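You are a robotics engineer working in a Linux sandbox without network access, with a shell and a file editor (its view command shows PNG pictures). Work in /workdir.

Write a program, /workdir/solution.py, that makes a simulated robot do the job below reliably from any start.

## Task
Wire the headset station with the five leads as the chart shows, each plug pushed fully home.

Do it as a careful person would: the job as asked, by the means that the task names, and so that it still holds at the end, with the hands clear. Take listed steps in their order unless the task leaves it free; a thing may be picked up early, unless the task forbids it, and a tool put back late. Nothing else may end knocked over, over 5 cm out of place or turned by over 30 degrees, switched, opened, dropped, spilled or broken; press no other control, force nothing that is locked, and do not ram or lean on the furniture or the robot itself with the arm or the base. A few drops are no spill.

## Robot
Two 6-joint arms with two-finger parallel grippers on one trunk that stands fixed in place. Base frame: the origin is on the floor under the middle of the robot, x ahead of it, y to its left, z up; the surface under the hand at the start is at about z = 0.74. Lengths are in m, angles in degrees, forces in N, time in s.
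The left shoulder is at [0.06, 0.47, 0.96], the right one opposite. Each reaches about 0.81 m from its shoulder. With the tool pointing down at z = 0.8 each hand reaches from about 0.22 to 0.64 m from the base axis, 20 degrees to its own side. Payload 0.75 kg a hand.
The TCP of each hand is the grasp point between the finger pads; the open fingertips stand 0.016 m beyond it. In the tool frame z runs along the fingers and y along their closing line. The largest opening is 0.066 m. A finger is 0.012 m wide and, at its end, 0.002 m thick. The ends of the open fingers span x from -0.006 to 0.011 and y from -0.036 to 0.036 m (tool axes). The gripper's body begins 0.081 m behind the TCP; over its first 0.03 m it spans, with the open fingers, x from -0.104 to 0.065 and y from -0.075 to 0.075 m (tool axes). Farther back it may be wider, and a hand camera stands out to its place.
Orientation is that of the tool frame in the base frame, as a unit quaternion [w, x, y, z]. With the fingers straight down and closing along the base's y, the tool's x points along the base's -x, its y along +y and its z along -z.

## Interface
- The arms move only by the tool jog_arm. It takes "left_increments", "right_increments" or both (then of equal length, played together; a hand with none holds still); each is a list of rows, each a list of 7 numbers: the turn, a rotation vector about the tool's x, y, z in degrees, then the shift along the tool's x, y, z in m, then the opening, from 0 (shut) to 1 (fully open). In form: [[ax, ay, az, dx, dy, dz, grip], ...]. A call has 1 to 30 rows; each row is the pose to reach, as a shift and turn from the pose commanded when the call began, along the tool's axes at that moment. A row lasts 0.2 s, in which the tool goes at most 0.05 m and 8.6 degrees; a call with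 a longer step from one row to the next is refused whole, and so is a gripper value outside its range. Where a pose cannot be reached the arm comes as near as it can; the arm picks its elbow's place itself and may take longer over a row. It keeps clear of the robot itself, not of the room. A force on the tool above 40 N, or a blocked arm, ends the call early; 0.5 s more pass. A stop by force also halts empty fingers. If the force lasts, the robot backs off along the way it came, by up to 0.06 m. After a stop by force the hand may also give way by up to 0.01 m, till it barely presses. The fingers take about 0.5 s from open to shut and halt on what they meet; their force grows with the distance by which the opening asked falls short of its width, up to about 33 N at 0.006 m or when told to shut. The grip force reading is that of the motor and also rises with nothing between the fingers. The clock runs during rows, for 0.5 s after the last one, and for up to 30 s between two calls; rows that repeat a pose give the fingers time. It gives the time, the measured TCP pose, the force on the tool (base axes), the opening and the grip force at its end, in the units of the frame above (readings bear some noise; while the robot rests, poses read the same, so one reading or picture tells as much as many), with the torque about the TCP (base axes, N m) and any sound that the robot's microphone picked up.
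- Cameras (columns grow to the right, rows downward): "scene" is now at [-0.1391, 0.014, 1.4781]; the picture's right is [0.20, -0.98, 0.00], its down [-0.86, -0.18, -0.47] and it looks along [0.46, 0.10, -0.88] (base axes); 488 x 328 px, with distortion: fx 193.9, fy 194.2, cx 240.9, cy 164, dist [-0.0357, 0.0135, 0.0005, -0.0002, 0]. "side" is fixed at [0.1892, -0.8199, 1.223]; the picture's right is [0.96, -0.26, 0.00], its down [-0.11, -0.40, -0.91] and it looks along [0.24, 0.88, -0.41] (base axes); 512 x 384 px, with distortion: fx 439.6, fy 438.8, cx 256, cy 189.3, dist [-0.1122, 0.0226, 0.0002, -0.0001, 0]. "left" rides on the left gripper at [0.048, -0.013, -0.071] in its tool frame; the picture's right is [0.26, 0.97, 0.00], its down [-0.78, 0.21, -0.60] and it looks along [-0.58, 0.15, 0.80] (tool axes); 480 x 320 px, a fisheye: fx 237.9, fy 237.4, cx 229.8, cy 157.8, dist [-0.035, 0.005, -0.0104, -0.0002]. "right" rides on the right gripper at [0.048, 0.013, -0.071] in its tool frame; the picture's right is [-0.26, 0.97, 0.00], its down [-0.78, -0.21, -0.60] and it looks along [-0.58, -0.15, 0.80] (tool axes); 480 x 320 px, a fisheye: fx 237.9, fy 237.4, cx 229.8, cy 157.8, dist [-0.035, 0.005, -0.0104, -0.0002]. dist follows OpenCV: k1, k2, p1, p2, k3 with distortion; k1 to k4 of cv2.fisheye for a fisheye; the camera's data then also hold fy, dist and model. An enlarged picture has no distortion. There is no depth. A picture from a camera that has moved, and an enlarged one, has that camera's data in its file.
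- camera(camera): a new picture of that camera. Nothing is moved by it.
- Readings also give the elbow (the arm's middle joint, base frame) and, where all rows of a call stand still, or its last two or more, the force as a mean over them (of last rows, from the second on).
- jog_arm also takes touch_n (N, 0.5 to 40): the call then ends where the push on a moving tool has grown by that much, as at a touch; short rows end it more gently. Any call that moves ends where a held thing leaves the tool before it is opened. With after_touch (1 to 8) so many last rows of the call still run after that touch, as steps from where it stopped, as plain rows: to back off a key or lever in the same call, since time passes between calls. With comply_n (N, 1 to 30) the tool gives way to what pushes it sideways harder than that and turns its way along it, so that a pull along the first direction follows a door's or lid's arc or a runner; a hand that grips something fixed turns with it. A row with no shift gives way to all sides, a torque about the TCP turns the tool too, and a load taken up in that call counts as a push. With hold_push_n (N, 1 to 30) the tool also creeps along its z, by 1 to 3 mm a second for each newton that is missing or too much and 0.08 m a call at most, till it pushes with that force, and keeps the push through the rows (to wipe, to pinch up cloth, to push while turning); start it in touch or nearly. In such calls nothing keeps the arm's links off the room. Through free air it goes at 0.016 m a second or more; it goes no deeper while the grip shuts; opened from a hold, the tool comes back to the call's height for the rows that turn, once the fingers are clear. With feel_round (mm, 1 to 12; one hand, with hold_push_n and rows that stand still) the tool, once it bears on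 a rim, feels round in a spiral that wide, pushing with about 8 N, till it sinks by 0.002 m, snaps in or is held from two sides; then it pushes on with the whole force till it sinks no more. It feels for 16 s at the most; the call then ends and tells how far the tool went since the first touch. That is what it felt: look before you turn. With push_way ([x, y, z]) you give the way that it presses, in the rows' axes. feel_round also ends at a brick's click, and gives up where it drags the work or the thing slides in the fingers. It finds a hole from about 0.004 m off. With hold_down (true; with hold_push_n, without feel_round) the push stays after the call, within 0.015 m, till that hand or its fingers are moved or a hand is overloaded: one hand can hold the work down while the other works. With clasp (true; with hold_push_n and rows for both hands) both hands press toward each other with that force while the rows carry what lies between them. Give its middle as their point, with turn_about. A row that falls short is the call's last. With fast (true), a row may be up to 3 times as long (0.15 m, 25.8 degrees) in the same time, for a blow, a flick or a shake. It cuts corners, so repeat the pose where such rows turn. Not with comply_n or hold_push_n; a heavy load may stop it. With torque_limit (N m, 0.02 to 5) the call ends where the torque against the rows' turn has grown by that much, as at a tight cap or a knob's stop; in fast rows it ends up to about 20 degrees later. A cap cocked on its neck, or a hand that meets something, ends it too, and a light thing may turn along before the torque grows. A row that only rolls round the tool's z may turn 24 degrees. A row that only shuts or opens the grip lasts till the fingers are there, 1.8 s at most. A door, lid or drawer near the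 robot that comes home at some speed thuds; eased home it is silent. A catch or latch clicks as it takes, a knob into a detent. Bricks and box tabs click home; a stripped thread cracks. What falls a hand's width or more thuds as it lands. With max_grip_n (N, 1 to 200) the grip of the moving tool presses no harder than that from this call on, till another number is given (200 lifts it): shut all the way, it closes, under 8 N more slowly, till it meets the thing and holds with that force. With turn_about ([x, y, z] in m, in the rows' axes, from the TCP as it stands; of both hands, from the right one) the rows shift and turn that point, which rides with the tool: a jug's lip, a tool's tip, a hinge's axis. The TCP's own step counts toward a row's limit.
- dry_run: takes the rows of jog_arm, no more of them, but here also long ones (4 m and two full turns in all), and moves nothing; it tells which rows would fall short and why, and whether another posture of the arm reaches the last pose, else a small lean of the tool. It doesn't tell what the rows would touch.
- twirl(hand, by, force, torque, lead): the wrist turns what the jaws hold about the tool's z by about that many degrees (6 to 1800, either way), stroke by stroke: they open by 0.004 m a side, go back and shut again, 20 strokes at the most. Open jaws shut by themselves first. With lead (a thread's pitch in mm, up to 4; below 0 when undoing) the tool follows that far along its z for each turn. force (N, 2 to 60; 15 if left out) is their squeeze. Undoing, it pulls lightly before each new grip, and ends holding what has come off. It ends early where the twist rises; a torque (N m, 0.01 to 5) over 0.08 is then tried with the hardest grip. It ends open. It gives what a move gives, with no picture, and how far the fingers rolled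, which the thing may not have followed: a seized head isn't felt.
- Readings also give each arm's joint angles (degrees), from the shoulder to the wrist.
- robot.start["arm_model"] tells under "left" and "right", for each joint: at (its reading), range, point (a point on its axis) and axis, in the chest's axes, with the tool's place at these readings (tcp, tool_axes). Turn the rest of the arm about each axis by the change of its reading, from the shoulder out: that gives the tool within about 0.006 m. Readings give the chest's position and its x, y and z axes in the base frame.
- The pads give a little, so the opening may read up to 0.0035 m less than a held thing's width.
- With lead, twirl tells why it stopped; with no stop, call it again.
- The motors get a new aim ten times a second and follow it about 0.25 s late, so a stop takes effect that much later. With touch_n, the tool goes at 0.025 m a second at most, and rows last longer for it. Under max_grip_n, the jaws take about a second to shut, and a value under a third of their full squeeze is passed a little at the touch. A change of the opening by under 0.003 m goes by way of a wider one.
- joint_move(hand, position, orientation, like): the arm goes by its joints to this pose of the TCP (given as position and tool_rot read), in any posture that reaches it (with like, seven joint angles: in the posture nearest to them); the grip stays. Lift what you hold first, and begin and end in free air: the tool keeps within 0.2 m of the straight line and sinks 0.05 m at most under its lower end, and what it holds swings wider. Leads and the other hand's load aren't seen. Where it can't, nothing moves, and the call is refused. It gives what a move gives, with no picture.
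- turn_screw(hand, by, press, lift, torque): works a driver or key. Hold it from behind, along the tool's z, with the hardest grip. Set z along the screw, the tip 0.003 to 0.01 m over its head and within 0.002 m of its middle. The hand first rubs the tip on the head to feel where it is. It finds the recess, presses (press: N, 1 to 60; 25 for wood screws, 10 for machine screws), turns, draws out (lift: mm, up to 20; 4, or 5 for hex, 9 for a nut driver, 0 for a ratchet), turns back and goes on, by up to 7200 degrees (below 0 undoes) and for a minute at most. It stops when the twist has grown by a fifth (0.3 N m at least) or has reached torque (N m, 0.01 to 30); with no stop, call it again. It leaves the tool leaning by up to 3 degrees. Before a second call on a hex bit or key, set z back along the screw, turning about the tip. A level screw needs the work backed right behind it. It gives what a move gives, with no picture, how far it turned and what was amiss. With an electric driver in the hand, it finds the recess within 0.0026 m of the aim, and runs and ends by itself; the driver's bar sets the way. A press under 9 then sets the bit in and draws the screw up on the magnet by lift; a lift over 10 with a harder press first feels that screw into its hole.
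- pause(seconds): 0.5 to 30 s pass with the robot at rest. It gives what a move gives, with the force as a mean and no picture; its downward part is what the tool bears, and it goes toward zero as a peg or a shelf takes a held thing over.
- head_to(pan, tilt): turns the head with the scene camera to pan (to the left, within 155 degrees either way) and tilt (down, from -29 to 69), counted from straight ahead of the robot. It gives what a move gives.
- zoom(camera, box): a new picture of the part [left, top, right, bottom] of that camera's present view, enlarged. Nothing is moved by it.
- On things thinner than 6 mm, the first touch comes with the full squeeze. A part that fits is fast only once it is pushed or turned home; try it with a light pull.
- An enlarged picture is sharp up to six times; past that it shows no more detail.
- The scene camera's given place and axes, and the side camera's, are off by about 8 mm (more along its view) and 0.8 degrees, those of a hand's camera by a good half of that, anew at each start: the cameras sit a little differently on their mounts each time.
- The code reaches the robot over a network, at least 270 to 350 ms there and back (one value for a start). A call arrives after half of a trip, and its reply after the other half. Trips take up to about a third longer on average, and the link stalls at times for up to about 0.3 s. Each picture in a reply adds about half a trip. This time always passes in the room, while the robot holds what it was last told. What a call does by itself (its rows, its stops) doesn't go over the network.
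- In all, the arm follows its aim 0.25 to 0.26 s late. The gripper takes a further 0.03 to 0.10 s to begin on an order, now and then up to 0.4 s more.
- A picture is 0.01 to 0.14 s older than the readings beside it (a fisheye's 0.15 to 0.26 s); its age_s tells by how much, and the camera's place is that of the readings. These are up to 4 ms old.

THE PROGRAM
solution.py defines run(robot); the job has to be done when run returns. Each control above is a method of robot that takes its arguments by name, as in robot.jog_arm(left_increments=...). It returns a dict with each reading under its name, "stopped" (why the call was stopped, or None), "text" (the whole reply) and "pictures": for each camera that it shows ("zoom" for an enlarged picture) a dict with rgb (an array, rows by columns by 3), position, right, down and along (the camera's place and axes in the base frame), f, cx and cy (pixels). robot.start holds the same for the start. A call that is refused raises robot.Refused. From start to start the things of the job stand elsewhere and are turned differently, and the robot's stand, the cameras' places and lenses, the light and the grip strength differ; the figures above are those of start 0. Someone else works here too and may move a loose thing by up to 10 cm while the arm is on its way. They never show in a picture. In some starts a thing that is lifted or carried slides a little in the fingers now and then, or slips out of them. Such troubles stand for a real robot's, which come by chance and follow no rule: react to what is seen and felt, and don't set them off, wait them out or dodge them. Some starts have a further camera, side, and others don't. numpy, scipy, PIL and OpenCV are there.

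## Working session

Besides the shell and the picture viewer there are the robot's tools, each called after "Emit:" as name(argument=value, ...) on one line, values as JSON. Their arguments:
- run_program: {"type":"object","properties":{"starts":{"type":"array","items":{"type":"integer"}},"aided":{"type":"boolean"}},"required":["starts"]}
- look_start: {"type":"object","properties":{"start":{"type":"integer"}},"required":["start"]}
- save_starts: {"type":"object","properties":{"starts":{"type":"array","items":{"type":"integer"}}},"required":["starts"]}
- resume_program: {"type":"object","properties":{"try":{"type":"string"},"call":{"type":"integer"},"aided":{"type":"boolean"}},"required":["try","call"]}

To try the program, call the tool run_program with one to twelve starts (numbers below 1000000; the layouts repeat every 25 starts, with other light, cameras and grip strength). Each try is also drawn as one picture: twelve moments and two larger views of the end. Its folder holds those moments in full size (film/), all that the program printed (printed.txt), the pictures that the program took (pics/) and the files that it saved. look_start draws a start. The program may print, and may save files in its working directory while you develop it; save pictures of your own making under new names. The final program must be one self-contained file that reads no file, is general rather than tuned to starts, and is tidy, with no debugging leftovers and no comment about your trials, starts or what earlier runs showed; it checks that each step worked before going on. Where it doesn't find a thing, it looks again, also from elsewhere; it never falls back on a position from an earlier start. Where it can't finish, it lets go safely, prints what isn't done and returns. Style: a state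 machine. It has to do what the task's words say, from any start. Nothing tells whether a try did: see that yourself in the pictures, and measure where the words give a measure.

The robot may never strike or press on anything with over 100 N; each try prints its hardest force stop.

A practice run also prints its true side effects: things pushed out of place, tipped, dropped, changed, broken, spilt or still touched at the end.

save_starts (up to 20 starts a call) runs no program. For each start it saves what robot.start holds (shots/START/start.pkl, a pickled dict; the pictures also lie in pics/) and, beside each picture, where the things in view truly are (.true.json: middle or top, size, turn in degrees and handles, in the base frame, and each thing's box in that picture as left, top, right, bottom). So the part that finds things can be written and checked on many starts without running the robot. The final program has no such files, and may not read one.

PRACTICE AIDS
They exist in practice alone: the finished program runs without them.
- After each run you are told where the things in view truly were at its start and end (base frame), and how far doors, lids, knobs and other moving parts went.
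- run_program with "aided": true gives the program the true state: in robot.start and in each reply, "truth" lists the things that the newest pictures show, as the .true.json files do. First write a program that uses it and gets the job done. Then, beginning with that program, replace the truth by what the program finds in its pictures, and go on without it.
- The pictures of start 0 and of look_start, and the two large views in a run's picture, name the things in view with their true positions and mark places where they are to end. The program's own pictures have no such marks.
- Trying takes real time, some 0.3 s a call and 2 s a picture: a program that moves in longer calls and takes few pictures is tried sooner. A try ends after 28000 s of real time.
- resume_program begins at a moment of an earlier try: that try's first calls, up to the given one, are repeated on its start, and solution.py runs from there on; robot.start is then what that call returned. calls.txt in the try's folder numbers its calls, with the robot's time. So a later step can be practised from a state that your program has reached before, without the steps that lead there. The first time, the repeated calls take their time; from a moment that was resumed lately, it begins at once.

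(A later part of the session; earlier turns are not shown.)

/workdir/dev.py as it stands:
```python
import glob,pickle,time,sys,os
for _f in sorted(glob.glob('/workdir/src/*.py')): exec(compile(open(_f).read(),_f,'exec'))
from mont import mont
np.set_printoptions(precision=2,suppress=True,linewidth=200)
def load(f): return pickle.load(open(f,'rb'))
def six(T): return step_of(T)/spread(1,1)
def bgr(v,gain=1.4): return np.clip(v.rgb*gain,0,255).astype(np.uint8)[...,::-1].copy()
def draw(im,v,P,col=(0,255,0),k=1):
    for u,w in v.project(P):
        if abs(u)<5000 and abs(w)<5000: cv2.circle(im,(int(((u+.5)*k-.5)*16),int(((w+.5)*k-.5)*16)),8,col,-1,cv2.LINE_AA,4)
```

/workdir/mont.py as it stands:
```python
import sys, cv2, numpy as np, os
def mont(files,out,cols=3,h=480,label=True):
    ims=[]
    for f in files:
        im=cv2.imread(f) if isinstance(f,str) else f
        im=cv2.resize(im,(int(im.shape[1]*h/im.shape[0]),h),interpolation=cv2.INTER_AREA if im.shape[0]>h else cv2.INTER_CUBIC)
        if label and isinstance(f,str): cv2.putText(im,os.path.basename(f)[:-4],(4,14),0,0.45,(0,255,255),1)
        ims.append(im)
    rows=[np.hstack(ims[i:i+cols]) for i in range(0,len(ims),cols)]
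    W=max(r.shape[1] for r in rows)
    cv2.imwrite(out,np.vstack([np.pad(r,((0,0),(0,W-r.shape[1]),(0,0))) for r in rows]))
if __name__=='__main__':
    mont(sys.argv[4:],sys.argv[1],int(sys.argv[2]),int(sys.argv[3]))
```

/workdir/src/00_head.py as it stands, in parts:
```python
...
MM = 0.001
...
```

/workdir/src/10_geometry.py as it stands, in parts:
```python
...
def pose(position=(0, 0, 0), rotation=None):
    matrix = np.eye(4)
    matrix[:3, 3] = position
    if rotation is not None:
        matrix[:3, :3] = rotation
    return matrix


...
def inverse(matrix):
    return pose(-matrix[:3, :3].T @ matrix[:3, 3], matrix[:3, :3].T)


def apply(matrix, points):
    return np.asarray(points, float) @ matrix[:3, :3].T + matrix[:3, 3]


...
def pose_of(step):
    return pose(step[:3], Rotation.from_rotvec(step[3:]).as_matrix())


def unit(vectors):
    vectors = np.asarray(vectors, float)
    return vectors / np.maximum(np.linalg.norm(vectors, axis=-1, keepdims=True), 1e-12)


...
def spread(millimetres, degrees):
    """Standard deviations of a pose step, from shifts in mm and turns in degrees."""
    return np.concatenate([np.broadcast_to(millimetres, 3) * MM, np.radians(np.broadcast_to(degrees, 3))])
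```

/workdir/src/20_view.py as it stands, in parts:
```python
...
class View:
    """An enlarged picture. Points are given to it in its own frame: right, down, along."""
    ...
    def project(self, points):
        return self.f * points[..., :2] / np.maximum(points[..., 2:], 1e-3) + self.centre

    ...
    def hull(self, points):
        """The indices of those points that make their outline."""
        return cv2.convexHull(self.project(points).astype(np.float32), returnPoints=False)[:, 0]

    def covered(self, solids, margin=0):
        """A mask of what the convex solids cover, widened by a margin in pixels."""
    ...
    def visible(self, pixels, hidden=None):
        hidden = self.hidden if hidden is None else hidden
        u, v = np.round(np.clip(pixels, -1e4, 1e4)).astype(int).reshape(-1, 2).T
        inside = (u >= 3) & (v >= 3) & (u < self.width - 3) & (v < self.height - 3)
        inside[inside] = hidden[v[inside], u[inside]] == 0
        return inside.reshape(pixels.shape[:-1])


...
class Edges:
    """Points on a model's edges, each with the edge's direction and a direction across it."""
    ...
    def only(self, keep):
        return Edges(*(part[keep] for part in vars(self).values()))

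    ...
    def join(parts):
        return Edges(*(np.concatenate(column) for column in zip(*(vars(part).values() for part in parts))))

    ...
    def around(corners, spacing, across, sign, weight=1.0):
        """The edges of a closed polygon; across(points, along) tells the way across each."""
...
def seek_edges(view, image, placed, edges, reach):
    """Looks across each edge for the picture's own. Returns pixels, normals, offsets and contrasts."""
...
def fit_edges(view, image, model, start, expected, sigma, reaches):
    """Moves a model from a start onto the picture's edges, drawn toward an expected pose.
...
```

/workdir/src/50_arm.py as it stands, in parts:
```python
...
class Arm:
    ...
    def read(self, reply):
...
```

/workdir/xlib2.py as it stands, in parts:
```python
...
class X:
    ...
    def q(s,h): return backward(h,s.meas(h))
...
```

View /workdir/tmp/a.png

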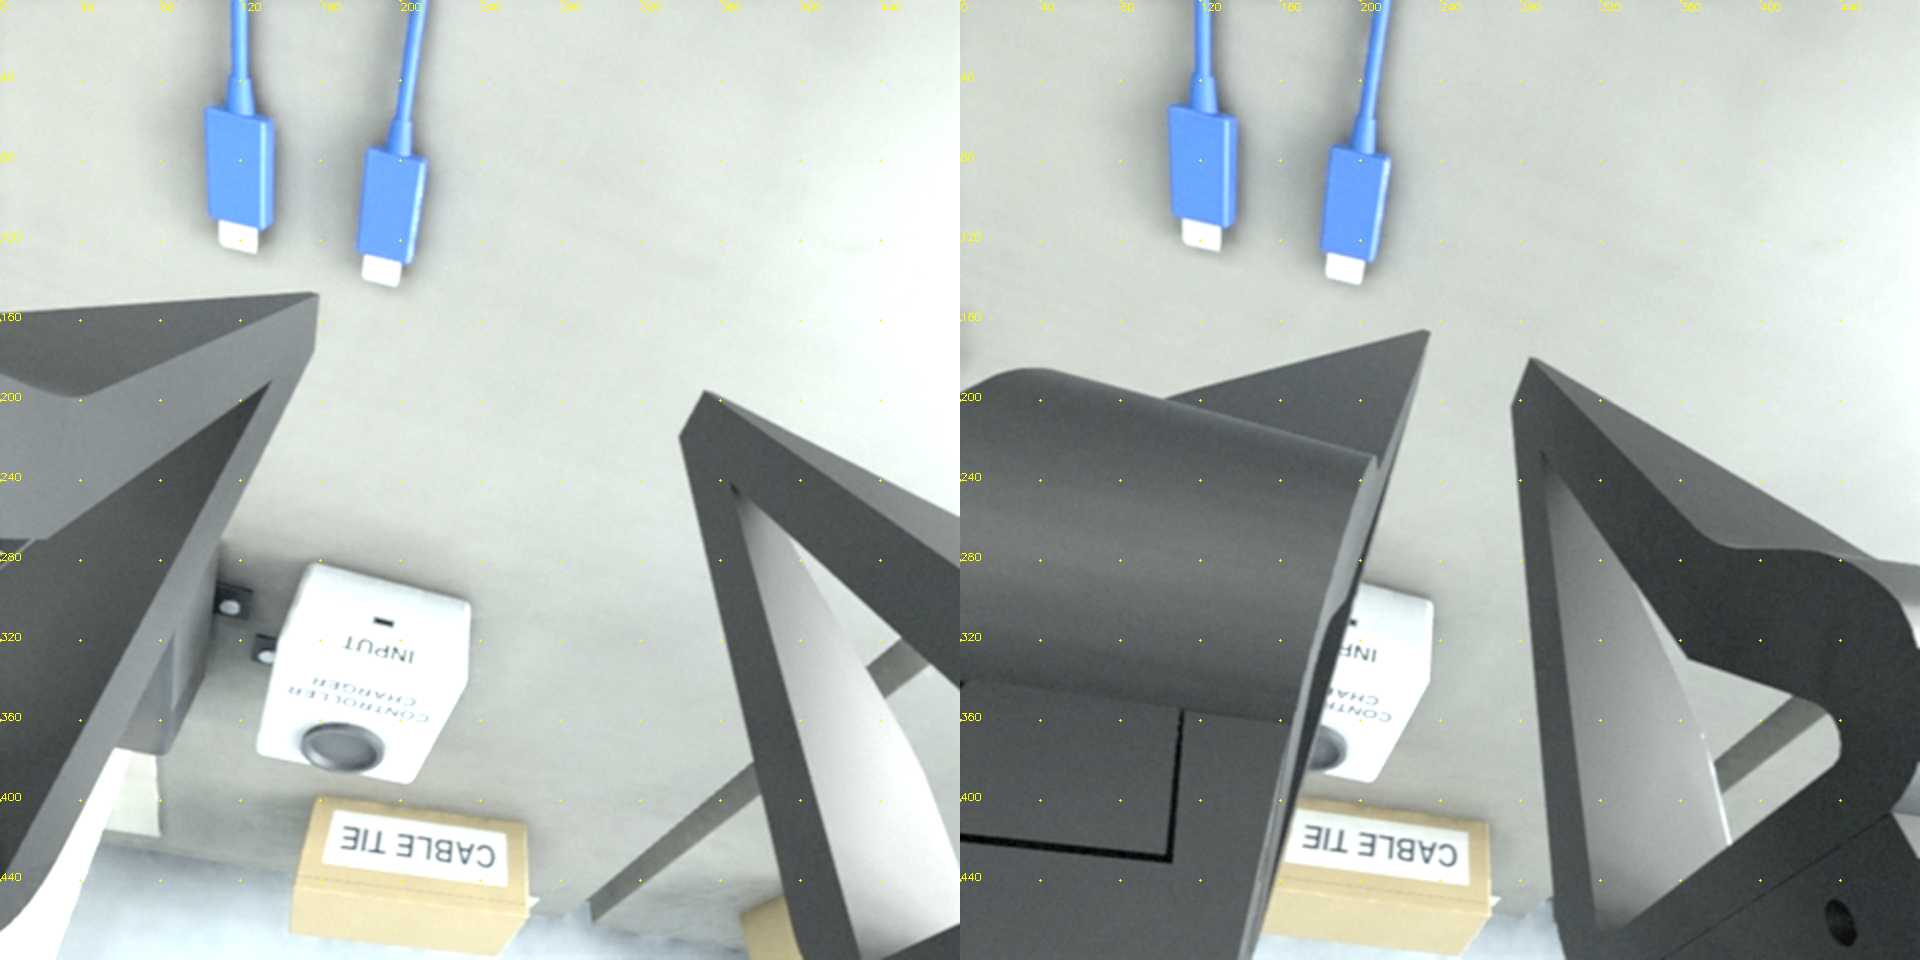

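View /workdir/tmp/b.png

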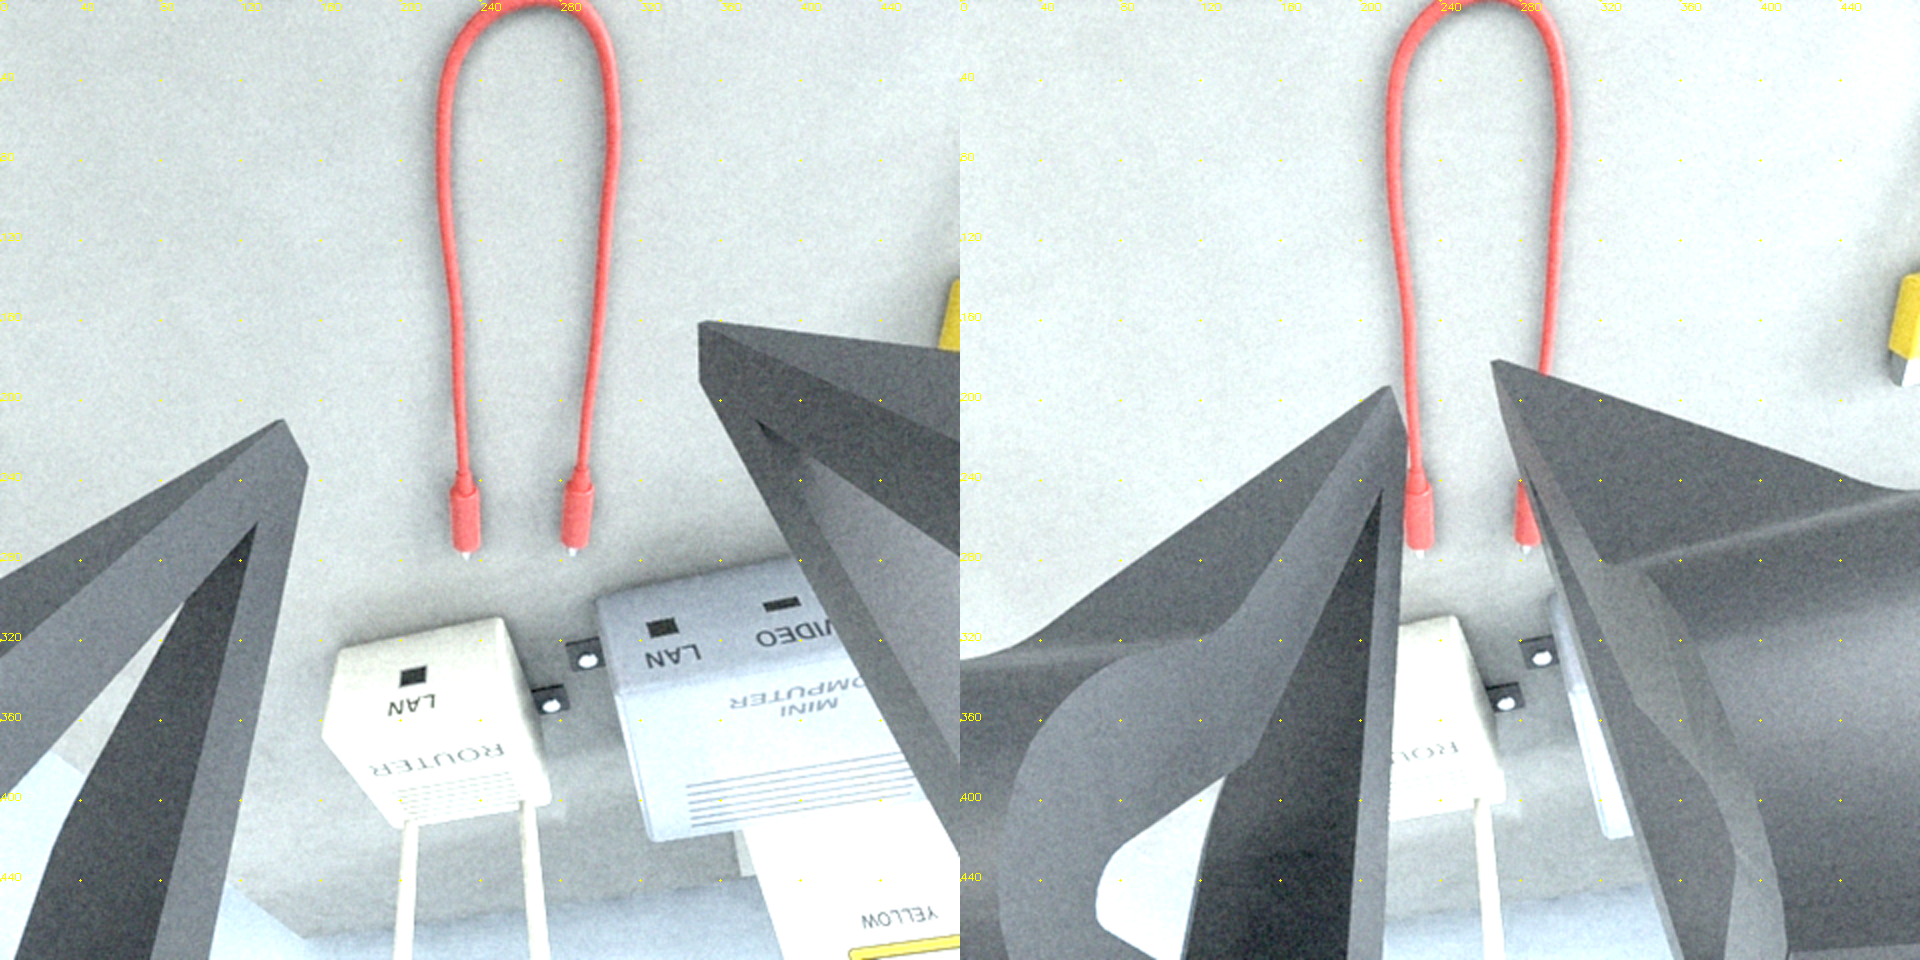

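```bash
cd /workdir; cat > silcal.py <<'E'
# generic multi-view silhouette calibration
exec(open('/workdir/dev.py').read())
from scipy.optimize import least_squares
def samples(view,solids,blockers,spacing=3.0,extra=None,margin=2):
    out=[]
    for s,P in enumerate(solids):
        if blockers[s] is None: continue
        idx=view.hull(P); px=view.project(P)[idx]; nxt=np.roll(np.arange(len(idx)),-1)
        L=np.linalg.norm(px[nxt]-px,axis=1); ends=np.cumsum(L)
        if ends[-1]>20000: spacing=ends[-1]/6000
        marks=np.arange(spacing/2,ends[-1],spacing); k=np.searchsorted(ends,marks); t=1-(ends[k]-marks)/L[k]
        i,j=idx[k],idx[nxt[k]]
        t=t*P[i,2]/(t*P[i,2]+(1-t)*P[j,2])
        Q=P[i]*(1-t[:,None])+P[j]*t[:,None]
        hid=view.covered([solids[b] for b in blockers[s]],margin)|view.hidden
        if extra is not None: hid|=extra
        ok=view.visible(view.project(Q),hid)
        out.append((s,i[ok],j[ok],t[ok]))
    return out
def pts(solids,S): return np.vstack([solids[s][i]*(1-t[:,None])+solids[s][j]*t[:,None] for s,i,j,t in S])
def calibrate(p0,sig,scenes,reaches,verbose=True):
    # scenes: list of (view,image,fn(p)->solids,blockers,sign)
    p=p0.copy()
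    for reach in reaches:
        obs=[]
        for view,image,fn,blk,sign in scenes:
            so=fn(p); S=samples(view,so,blk); Q=pts(so,S)
            al=unit(np.vstack([so[s][j]-so[s][i] for s,i,j,t in S])); ac=np.vstack([np.tile(so[s].mean(0),(len(i),1)) for s,i,j,t in S])
            n3=np.cross(Q,al); n3*=np.sign((n3*(Q-ac)).sum(1))[:,None]
            sg=np.concatenate([np.full(len(i),sign[s]) for s,i,j,t in S])
            px,nm,off,con=seek_edges(view,image,np.eye(4),Edges(Q,al,unit(n3),sg,np.ones(len(Q))),reach)
            w=np.clip(con/(0.4*max(np.percentile(con,70),1)),0,1)
            obs.append((S,px+nm*off[:,None],nm,w))
        def res(p,split=False):
            r=[w*((tg-sc[0].project(pts(sc[2](p),S)))*nm).sum(1) for sc,(S,tg,nm,w) in zip(scenes,obs)]
            if split: return r
            r=np.concatenate(r); c=max(0.25*reach,0.5)
            return np.r_[np.sign(r)*c*np.sqrt(np.log1p((r/c)**2)),(p-p0)/sig]
        p=least_squares(res,p,x_scale=sig,max_nfev=8).x
        if verbose: print(reach,np.array([np.median(np.abs(r)) for r in res(p,True)]))
    return p,obs
def show(scenes,p,obs,out,cols=4,k=1,gain=1.6):
    ims=[]
    for (view,image,fn,blk,sign),(S,tg,nm,w) in zip(scenes,obs):
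        im=cv2.resize(bgr(view,gain),None,fx=k,fy=k,interpolation=cv2.INTER_CUBIC); draw(im,view,pts(fn(p),S),(0,255,0),k); ims.append(im)
    mont(ims,out,cols,480*k)
E
cat > fingercal.py <<'E'
exec(open('/workdir/silcal.py').read())
D=[load(f) for f in sorted(glob.glob('runs/007_start0/v/*_g*.pkl'))]
def tool(d):
    h=d['cam']; q=d['read'][h+'_tool_rot']; return pose(d['read'][h+'_position'],Rotation.from_quat(q[1:]+q[:1]).as_matrix())
V=[View(d['pic']) for d in D]; W=[d['read'][d['cam']+'_width'] for d in D]
C=[inverse(tool(d))@v.pose for d,v in zip(D,V)]
print(W); print(C[0],C[4])
def back(i,uv,s,cam=None):
    cam=C[i] if cam is None else cam
    r=cam[:3,:3]@V[i].ray(uv); o=cam[:3,3]; return (o+r*(s*W[i]/2-o[1])/r[1])/MM
picks={0:{-1:[(159,147.5),(157,175),(50,197),(58,373)],1:[(352,195.5),(339.5,218.5),(480,285),(402,480)]},
 2:{-1:[(235,166)],1:[(285,178.5),(275.5,202),(374,268),(297,448)]},
 4:{-1:[(142,210),(154,234),(0,328),(105,480)],1:[(349.5,161),(349.5,190),(480,221),(480,415)]},
 6:{-1:[(215.5,193),(224,216),(128,316),(213,480)],1:[(265.5,181)]}}
cams={}
for i0 in (0,4):
    def res(x):
        cam=pose(x[:3]*MM)@C[i0]@pose_of(np.r_[0,0,0,np.radians(x[3:])]); r=[x[:3]/4,x[3:]/0.4]
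        for i in (i0,i0+2):
            for s in (-1,1):
                for uv,xx in zip(picks[i][s],(6,-6)): r.append(V[i].project(apply(inverse(cam),[xx*MM,s*W[i]/2,16*MM]))-uv)
        return np.concatenate(r)
    o=least_squares(res,np.zeros(6)); print(o.x,o.fun[6:]); x=o.x
    cam=pose(x[:3]*MM)@C[i0]@pose_of(np.r_[0,0,0,np.radians(x[3:])]); cams[i0]=cam
    for i in (i0,i0+2):
        for s in (-1,1): print(i,s,[back(i,uv,s,cam) for uv in picks[i][s]])
E
python3 fingercal.py
```

```text
[0.0659, 0.0331, 0.0169, 0.0, 0.0659, 0.0331, 0.016, 0.0]
[[ 0.26 -0.78 -0.58  0.05]
 [ 0.97  0.21  0.15 -0.01]
 [ 0.   -0.6   0.8  -0.07]
 [ 0.    0.    0.    1.  ]] [[-0.26 -0.78 -0.58  0.05]
 [ 0.97 -0.21 -0.15  0.01]
 [ 0.   -0.6   0.8  -0.07]
 [ 0.    0.    0.    1.  ]]
[-4.49 -3.41 -2.1  -0.43 -0.42 -0.01] [ 1.23 -2.47 -0.14  3.94  0.6  -2.62 -2.46  2.17  1.3  -2.05  0.52 -2.3  -1.57  4.05]
0 -1 [array([  5.81, -32.95,  14.39]), array([ -4.29, -32.95,  15.56]), array([ 23.18, -32.95, -45.49]), array([ -6.57, -32.95, -50.24])]
0 1 [array([ 5.24, 32.95, 15.48]), array([-4.46, 32.95, 15.21]), array([ 18.19,  32.95, -37.97]), array([-19.1 ,  32.95, -56.31])]
2 -1 [array([ 4.06, -8.45, 18.64])]
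2 1 [array([ 5.35,  8.45, 15.57]), array([-4.27,  8.45, 16.  ]), array([ 21.36,   8.45, -43.62]), array([-12.47,   8.45, -54.95])]
[-0.45 -2.48  5.36 -0.44  0.32 -0.07] [-0.5  -2.37  2.85  1.88 -1.3  -2.29  0.04  3.69 -0.98 -2.65  1.26  4.9  -0.94 -2.49]
4 -1 [array([  5.36, -32.95,  15.53]), array([ -4.26, -32.95,  14.86]), array([ 20.04, -32.95, -39.32]), array([-16.36, -32.95, -48.89])]
4 1 [array([ 5.81, 32.95, 14.77]), array([-4.58, 32.95, 15.89]), array([ 21.01,  32.95, -37.28]), array([ -7.82,  32.95, -47.25])]
6 -1 [array([ 4.99, -8.  , 16.06]), array([-4.4 , -8.  , 16.66]), array([ 24.38,  -8.  , -45.25]), array([ -7.78,  -8.  , -52.31])]
6 1 [array([ 3.18,  8.  , 19.74])]
```

```bash
cd /workdir; cat >> fingercal.py <<'E'
print('---')
# tip half width, x front at -50, x back at -50, t0, t at -50, front-outer x at -50, gap offset
g0=np.array([4.8,24,-15,1.5,20,24,0.0]); 
def wedge(g,w,s):
    a,f,b,t0,t1,fo,gap=g
    P=np.array([[a,0,16],[-a,0,16],[a,t0,16],[-a,t0,16],[f,0,-50],[b,0,-50],[fo,t1,-50],[b,t1,-50]])*MM
    P[:,1]=s*(P[:,1]+w/2+gap*MM); return P
def knuckle(w,s):
    P=np.array([[x,y,z] for y in (0,60) for x,z in ((19,-36),(28,-42),(33,-52),(33,-70),(-20,-62),(-15,-45))])*MM
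    P[:,1]=s*(P[:,1]+w/2); return P
def cam(p,i):
    x=p[7:13] if i<4 else p[13:19]
    return pose(x[:3]*MM)@C[i]@pose_of(np.r_[0,0,0,np.radians(x[3:])])
def mk(i): return lambda p:[apply(inverse(cam(p,i)),P) for P in (wedge(p[:7],W[i],-1),wedge(p[:7],W[i],1),knuckle(W[i],-1),knuckle(W[i],1))]
sc=[(V[i],np.log(V[i].grey+10)*60,mk(i),[[1,2,3],[0,2,3],None,None],[1,1,0,0]) for i in range(8)]
p0=np.r_[g0,-4.5,-3.4,-2.1,0,0,0,-.45,-2.5,5.4,0,0,0]; sig=np.r_[2,5,8,1,8,5,0.5,[8,8,8,.4,.4,.4]*2]
p,obs=calibrate(p0,sig,sc,[20,15,10,6,4,3,3]); print(p)
show(sc,p,obs,'tmp/a.png')
for i in (0,2,4,6):
    for s in (-1,1): print(i,s,[back(i,uv,s,cam(p,i)) for uv in picks[i][s]])
print([back(6,uv,-1,cam(p,6)) for uv in ((128,316),(100,322),(70,332),(40,355),(25,390),(20,430),(28,478))])
print([back(2,uv,1,cam(p,2)) for uv in ((374,268),(400,274),(430,276),(455,285),(475,310))])
pickle.dump(p,open('tmp/finger.pkl','wb'))
E
python3 fingercal.py | sed -n '/---/,$p'
```

```text
---
20 [0.73 0.35 0.42 1.23 0.62 1.23 1.25 1.69]
15 [0.53 0.38 1.72 2.   0.56 0.53 1.01 2.82]
10 [0.49 0.24 1.25 1.24 0.37 0.35 0.67 2.13]
6 [0.24 0.2  0.68 0.57 0.34 0.26 0.29 1.09]
4 [0.09 0.08 0.48 0.36 0.2  0.23 0.23 0.66]
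3 [0.06 0.07 0.29 0.33 0.1  0.15 0.82 0.47]
3 [0.06 0.07 0.3  0.28 0.1  0.14 0.72 0.47]
[  1.84  41.05 -16.36  -1.65  17.1   22.98   2.55  -2.26  -3.1   -9.54  -0.22  -0.47  -0.75   0.27  -2.38  -4.03   0.99   0.32   0.7 ]
0 -1 [array([  8.29, -32.95,   6.21]), array([ -1.99, -32.95,   7.85]), array([ 24.97, -32.95, -52.61]), array([ -6.33, -32.95, -56.9 ])]
0 1 [array([ 7.99, 32.95,  8.79]), array([-1.64, 32.95,  8.36]), array([ 21.08,  32.95, -45.09]), array([-15.39,  32.95, -63.47])]
2 -1 [array([ 6.21, -8.45, 12.15])]
2 1 [array([7.95, 8.45, 8.48]), array([-1.54,  8.45,  8.65]), array([ 24.15,   8.45, -51.28]), array([ -8.55,   8.45, -62.71])]
4 -1 [array([  7.6 , -32.95,   9.23]), array([ -2.09, -32.95,   8.55]), array([ 21.71, -32.95, -47.39]), array([-14.31, -32.95, -56.42])]
4 1 [array([ 9.45, 32.95,  3.13]), array([-0.75, 32.95,  4.75]), array([ 22.37,  32.95, -46.72]), array([ -7.46,  32.95, -55.56])]
6 -1 [array([ 6.16, -8.  , 11.33]), array([-3.34, -8.  , 11.74]), array([ 25.84,  -8.  , -53.89]), array([ -4.98,  -8.  , -60.49])]
6 1 [array([-14.8 ,   8.  ,  54.17])]
[array([ 25.84,  -8.  , -53.89]), array([ 29.24,  -8.  , -57.22]), array([ 31.77,  -8.  , -60.08]), array([ 33.13,  -8.  , -62.91]), array([ 32.76,  -8.  , -65.15]), array([ 31.6 ,  -8.  , -67.02]), array([ 29.33,  -8.  , -68.81])]
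[array([ 24.15,   8.45, -51.28]), array([ 27.26,   8.45, -55.49]), array([ 30.3 ,   8.45, -58.77]), array([ 31.87,   8.45, -61.47]), array([ 31.9 ,   8.45, -64.45])]
```

View /workdir/tmp/a.png

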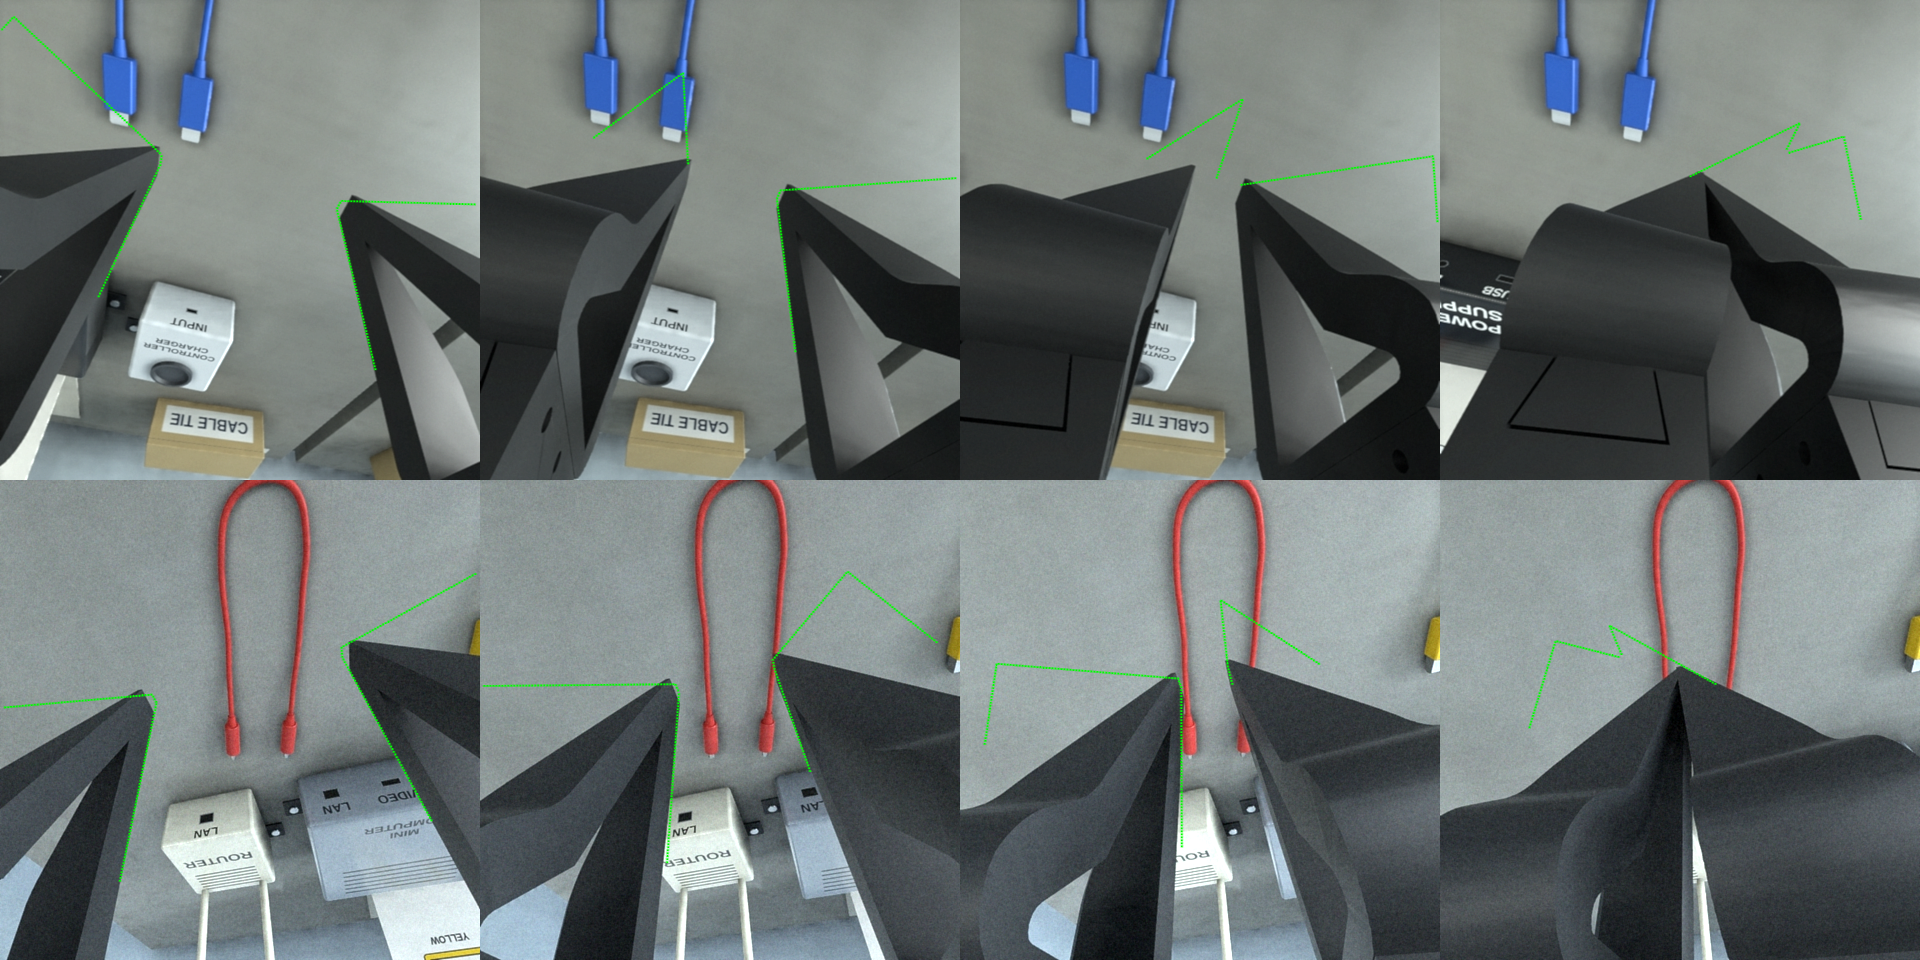

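```bash
cd /workdir; cat > fingercal.py <<'E'
exec(open('/workdir/silcal.py').read())
D=[load(f) for f in sorted(glob.glob('runs/007_start0/v/*_g*.pkl'))]
def tool(d):
    h=d['cam']; q=d['read'][h+'_tool_rot']; return pose(d['read'][h+'_position'],Rotation.from_quat(q[1:]+q[:1]).as_matrix())
V=[View(d['pic']) for d in D]; W=[d['read'][d['cam']+'_width'] for d in D]; W[2]=W[6]=0.0165; W[1]=W[5]=0.033; W[0]=W[4]=0.066
C=[inverse(tool(d))@v.pose for d,v in zip(D,V)]
PK={(0,-1):dict(A=(159,147.5),O=(156,146),B=(157,175),FO=(0,156),FI=(50,197),BI=(58,373)),
(0,1):dict(A=(352,195.5),B=(339.5,218.5),FO=(480,259),FI=(480,285),BI=(402,480)),
(2,-1):dict(A=(235,166),O=(231,164.5),FO=(103,199.5),FI=(210,233)),
(2,1):dict(A=(285,178.5),B=(275.5,202),FO=(460,281),FI=(374,268),BI=(297,448)),
(4,-1):dict(A=(142,210),B=(154,234),FO=(0,289),FI=(0,328),BI=(105,480)),
(4,1):dict(A=(349.5,161),O=(354,160),B=(349.5,190),FO=(480,175),FI=(480,221),BI=(480,415)),
(6,-1):dict(A=(215.5,193),B=(224,216),FO=(30,322),FI=(128,316),BI=(213,480)),
(6,1):dict(A=(265.5,181),O=(270,180),FO=(450,241),FI=(318,276))}
# a, t0, gap, FI x,y ; BI x,y ; FO x,y  (at z=-40)
g0=np.array([4.8,1.5,0,20,0,-15,0,20,15]); NG=len(g0)
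def wedge(g,w,s):
    a,t0,gap,fx,fy,bx,by,ox,oy=g
    P=np.array([[a,0,16],[-a,0,16],[a,t0,16],[-a,t0,16],[fx,fy,-40],[bx,by,-40],[ox,oy,-40],[bx,oy,-40]])*MM
    P[:,1]=s*(P[:,1]+w/2+gap*MM); return P
def knuckle(w,s):
    P=np.array([[x,y,z] for y in (0,60) for x,z in ((17,-34),(28,-42),(33,-52),(33,-60),(-20,-60),(-12,-38))])*MM
    P[:,1]=s*(P[:,1]+w/2); return P
def cam(p,i):
    x=p[NG:NG+6] if i<4 else p[NG+6:]
    return pose(x[:3]*MM)@C[i]@pose_of(np.r_[0,0,0,np.radians(x[3:])])
p0=np.r_[g0,np.zeros(12)]; sig=np.r_[2,1,1,8,4,8,4,8,8,[5,5,5,.4,.4,.4]*2]
def res(p):
    r=[]
    for (i,s),pk in PK.items():
        q=V[i].project(apply(inverse(cam(p,i)),wedge(p[:NG],W[i],s)))
        for n,uv in pk.items():
            if n in 'ABO': r+=list(q['ABO'.index(n)]-uv)
            else:
                a,b={'FI':(0,4),'BI':(1,5),'FO':(2,6)}[n]; t=unit(q[b]-q[a]); r.append(t[0]*(uv-q[a])[1]-t[1]*(uv-q[a])[0])
    return np.r_[np.array(r)/0.7,(p-p0)/sig]
o=least_squares(res,p0); print(o.x,'\n',o.fun); p1=o.x
def mk(i): return lambda p:[apply(inverse(cam(p,i)),P) for P in (wedge(p[:NG],W[i],-1),wedge(p[:NG],W[i],1),knuckle(W[i],-1),knuckle(W[i],1))]
sc=[(V[i],np.log(V[i].grey+10)*60,mk(i),[[1,2,3],[0,2,3],None,None],[1,1,0,0]) for i in range(8)]
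p,obs=calibrate(p1,sig,sc,[4,3,3]); print(p)
show(sc,p,obs,'tmp/a.png')
def back(i,uv,s,y=0):
    c=cam(p,i); r=c[:3,:3]@V[i].ray(uv); o=c[:3,3]; return (o+r*(s*(W[i]/2+y*MM)-o[1])/r[1])/MM
for y in (0,2):
  print([back(6,uv,-1,y) for uv in ((128,316),(100,322),(70,332),(40,355),(25,390),(20,430),(28,478))])
  print([back(2,uv,1,y) for uv in ((374,268),(400,274),(430,276),(455,285),(475,310))])
pickle.dump(p,open('tmp/finger.pkl','wb'))
E
python3 fingercal.py
```

```text
[  4.8    1.31   0.05  16.15   5.99 -23.71   5.36  17.27  24.6   -5.33  -2.97  -2.45  -0.04  -0.59  -0.06  -1.95  -1.85   5.6    0.01  -0.21  -0.01] 
 [ 1.18 -0.05 -0.54  0.61  0.18 -0.34  0.27 -1.51 -2.22 -0.23 -0.55 -0.18 -1.37  1.    1.28 -0.63  1.25  0.68  1.41  1.46  2.2   2.25 -1.57 -0.27 -1.11  0.53  1.86 -2.01 -1.17 -0.1   0.36  0.65 -1.23
  2.66  1.99 -2.12 -0.21 -0.5  -0.04 -0.65  1.66 -1.16  1.38  1.03 -4.63 -1.49  0.38 -0.91  2.99  0.93  0.16 -2.65  1.36 -0.3   0.97 -0.33  1.64  1.82  0.   -0.19  0.05 -0.48  1.5  -1.09  1.34 -0.34
  1.2  -1.07 -0.59 -0.49 -0.11 -1.48 -0.14 -0.39 -0.37  1.12  0.04 -0.52 -0.04]
4 [0.1  0.21 0.29 0.55 0.18 0.56 0.24 1.66]
3 [0.09 0.11 0.29 0.61 0.15 0.52 0.19 1.88]
3 [0.08 0.12 0.3  0.6  0.14 0.5  0.19 1.9 ]
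[  4.89   1.39  -0.26  16.15   5.99 -25.09   5.78  16.7   26.26  -5.89  -3.27  -0.99  -0.14  -0.3   -0.05  -2.25  -1.99   6.08   0.03   0.05  -0.32]
[array([ 22.23,  -8.25, -43.82]), array([ 25.75,  -8.25, -47.18]), array([ 28.37,  -8.25, -50.07]), array([ 29.78,  -8.25, -52.95]), array([ 29.38,  -8.25, -55.24]), array([ 28.16,  -8.25, -57.17]), array([ 25.77,  -8.25, -59.03])]
[array([ 20.54,   8.25, -43.  ]), array([ 23.6 ,   8.25, -47.19]), array([ 26.62,   8.25, -50.47]), array([ 28.16,   8.25, -53.16]), array([ 28.17,   8.25, -56.1 ])]
[array([ 19.81, -10.25, -41.61]), array([ 23.7 , -10.25, -45.32]), array([ 26.6 , -10.25, -48.52]), array([ 28.15, -10.25, -51.7 ]), array([ 27.71, -10.25, -54.23]), array([ 26.36, -10.25, -56.37]), array([ 23.73, -10.25, -58.43])]
[array([ 18.75,  10.25, -40.62]), array([ 22.06,  10.25, -45.14]), array([ 25.32,  10.25, -48.68]), array([ 26.99,  10.25, -51.59]), array([ 26.99,  10.25, -54.77])]
```

View /workdir/tmp/a.png

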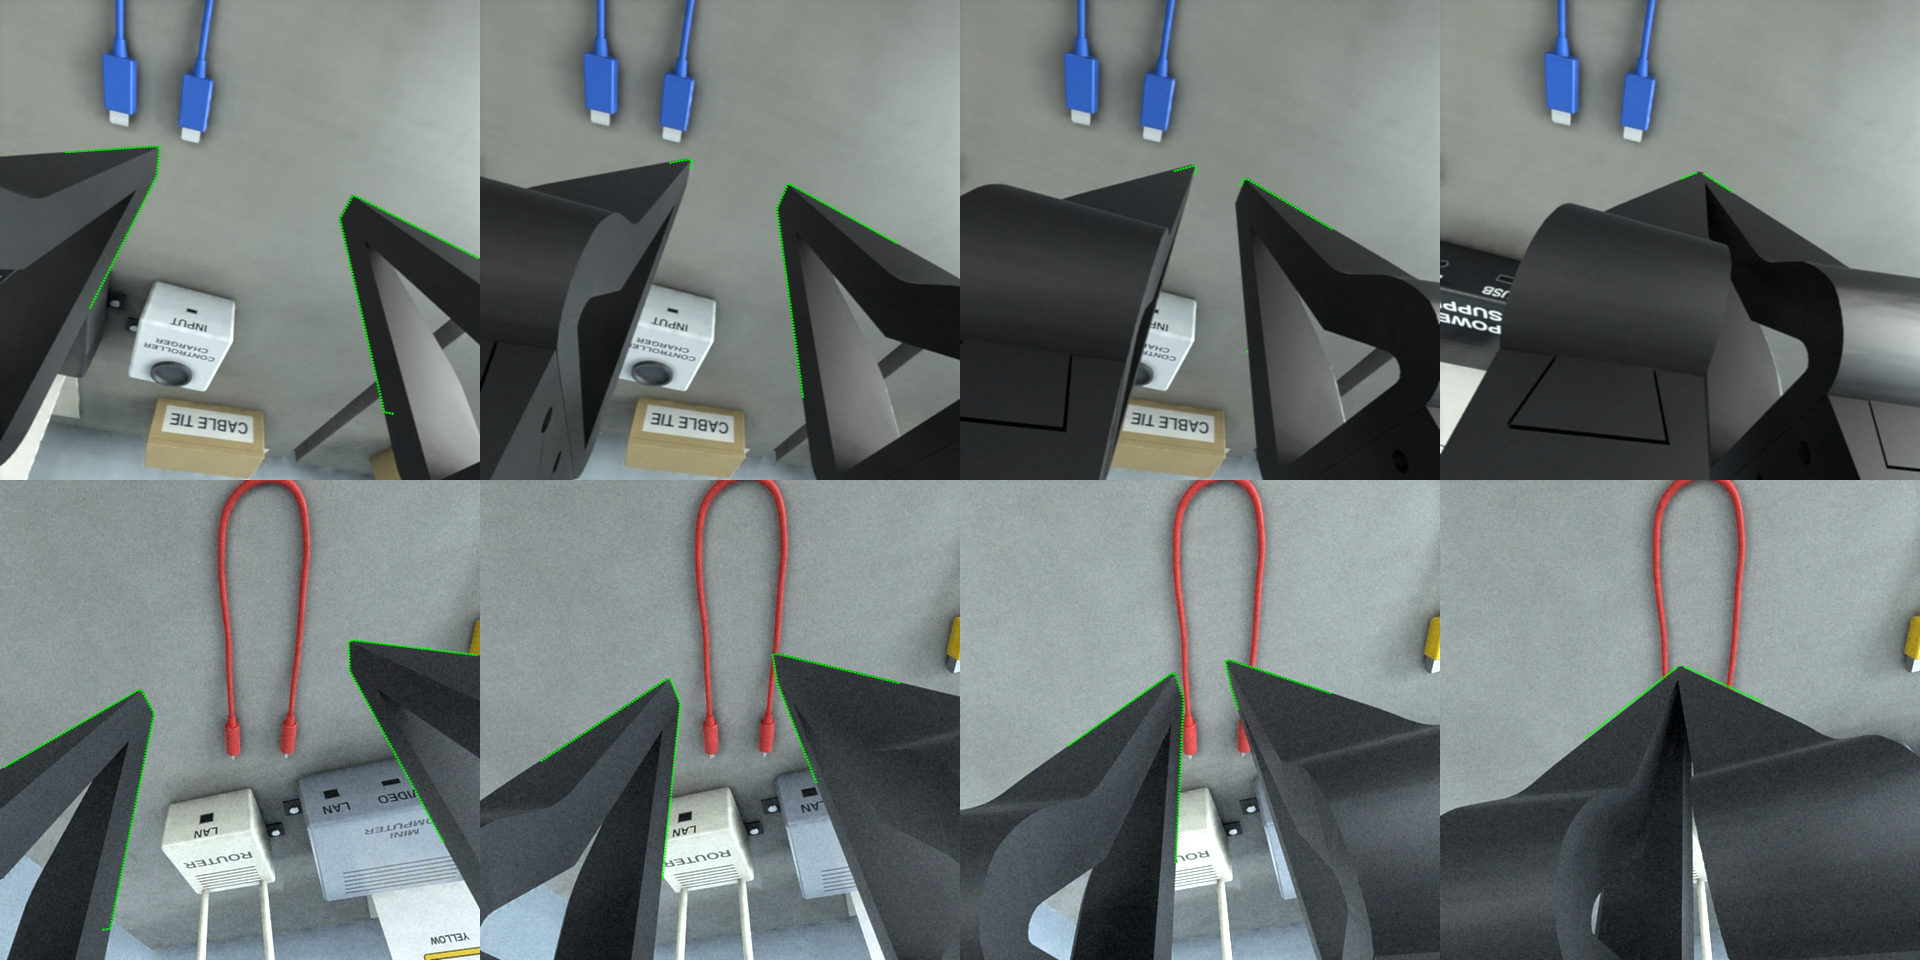

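```bash
cd /workdir; cat >> src/20_view.py <<'E'
def outline(view, placed, solid, hidden, sign, weight=1.0, spacing=3.0):
    """The edges of a convex solid's outline, about every so many pixels, where no mask hides them."""
    seen = apply(placed, solid)
    order = view.hull(seen)
    eye, middle = inverse(placed)[:3, 3], solid.mean(axis=0)

    def outward(points, along):
        across = unit(np.cross(points - eye, along))
        return across * np.sign(((points - middle) * across).sum(axis=1, keepdims=True))

    edges = Edges.around(solid[order], spacing * np.median(seen[:, 2]) / view.f, outward, sign, weight)
    return edges.only(view.visible(view.project(apply(placed, edges.points)), hidden))


E
cat > src/35_hand.py <<'E'
# ---------------------------------------------------------------------------------------------
# The fingers as their camera sees them: convex solids in the tool frame, in mm, shut
# ---------------------------------------------------------------------------------------------

FULL_OPENING = 0.066
FINGER = np.array([[4.9, -0.2, 16], [-4.9, -0.2, 16], [4.9, 1.2, 16], [-4.9, 1.2, 16],
                   [16.1, 5.7, -40], [-25.1, 5.5, -40], [16.7, 26, -40], [-25.1, 26, -40]])
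KNUCKLE = np.array([[x, y, z] for y in (5.5, 29) for x, z in
                    ((15.5, -37), (21, -43), (24.5, -47), (26.3, -50.5), (26, -54), (21, -59), (-31, -59), (-25, -40))])
KNUCKLE_BASE = np.array(list(itertools.product((-31, 20), (7, 40), (-57, -70))))


def fingers(width, parts=(FINGER, KNUCKLE, KNUCKLE_BASE)):
    return [(part * MM + [0, width / 2, 0]) * [1, side, 1] for part in parts for side in (-1, 1)]


def fit_mount(view, told, width):
    """Where a hand's camera truly sits in the tool frame, from its view of the open fingers; or None."""
    shade = 60 * np.log(view.grey + 10)

    def model(placed):
        hidden = view.covered([apply(placed, part) for part in fingers(width, (KNUCKLE, KNUCKLE_BASE))], 12)
        return Edges.join([outline(view, placed, finger, hidden, 1) for finger in fingers(width, (FINGER,))])

    def agreement(placed):
        edges = model(placed)
        _, _, offset, contrast = seek_edges(view, shade, placed, edges, 8)
        return np.sum(np.minimum(contrast, 8) * np.exp(-(offset / 6) ** 2)) / (len(offset) + 30)

    expected = inverse(told)
    starts = [expected @ pose(np.array(shift) * 2.5 * MM) for shift in itertools.product(range(-4, 5), range(-4, 5), (-2, 0, 2))]
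    reaches = np.array([3, 2.5, 2, 1.5, 1, 0.7, 0.5]) * MM
    fits = [fit_edges(view, shade, model, start, expected, spread(8, 0.5), reaches)
            for start in sorted(starts, key=agreement)[-4:]]
    fit = max(fits, key=lambda fit: fit.count * fit.share)
    return inverse(fit.pose) if fit.share > 0.7 and fit.count > 120 else None


E
sed -i '/^FULL_OPENING = 0.066$/d' src/50_arm.py
cat > tmp/v.py <<'E'
exec(open('/workdir/dev.py').read())
D=[load(f) for f in sorted(glob.glob('runs/007_start0/v/*_g*.pkl'))]
def tool(d):
    h=d['cam']; q=d['read'][h+'_tool_rot']; return pose(d['read'][h+'_position'],Rotation.from_quat(q[1:]+q[:1]).as_matrix())
ims=[]
for i,d in enumerate(D):
    v=View(d['pic']); w=d['read'][d['cam']+'_width']; told=inverse(tool(d))@v.pose
    if i%4==0:
        t=time.time(); m=fit_mount(v,told,w); print(time.time()-t,(m-told)[:3,3]/MM,six(inverse(told)@m)[3:])
    M=v.covered([apply(inverse(m),P) for P in fingers(w)],3); im=bgr(v,1.8); im[...,2][M>0]+=60; ims.append(im)
mont(ims,'tmp/a.png',4,480)
E
python3 tmp/v.py
```

```text
0.3428351879119873 [-7.81  1.05  5.89] [-0.02 -1.07  0.7 ]
0.35106945037841797 [-2.28 -2.15  6.08] [ 0.11  0.1  -0.36]
```

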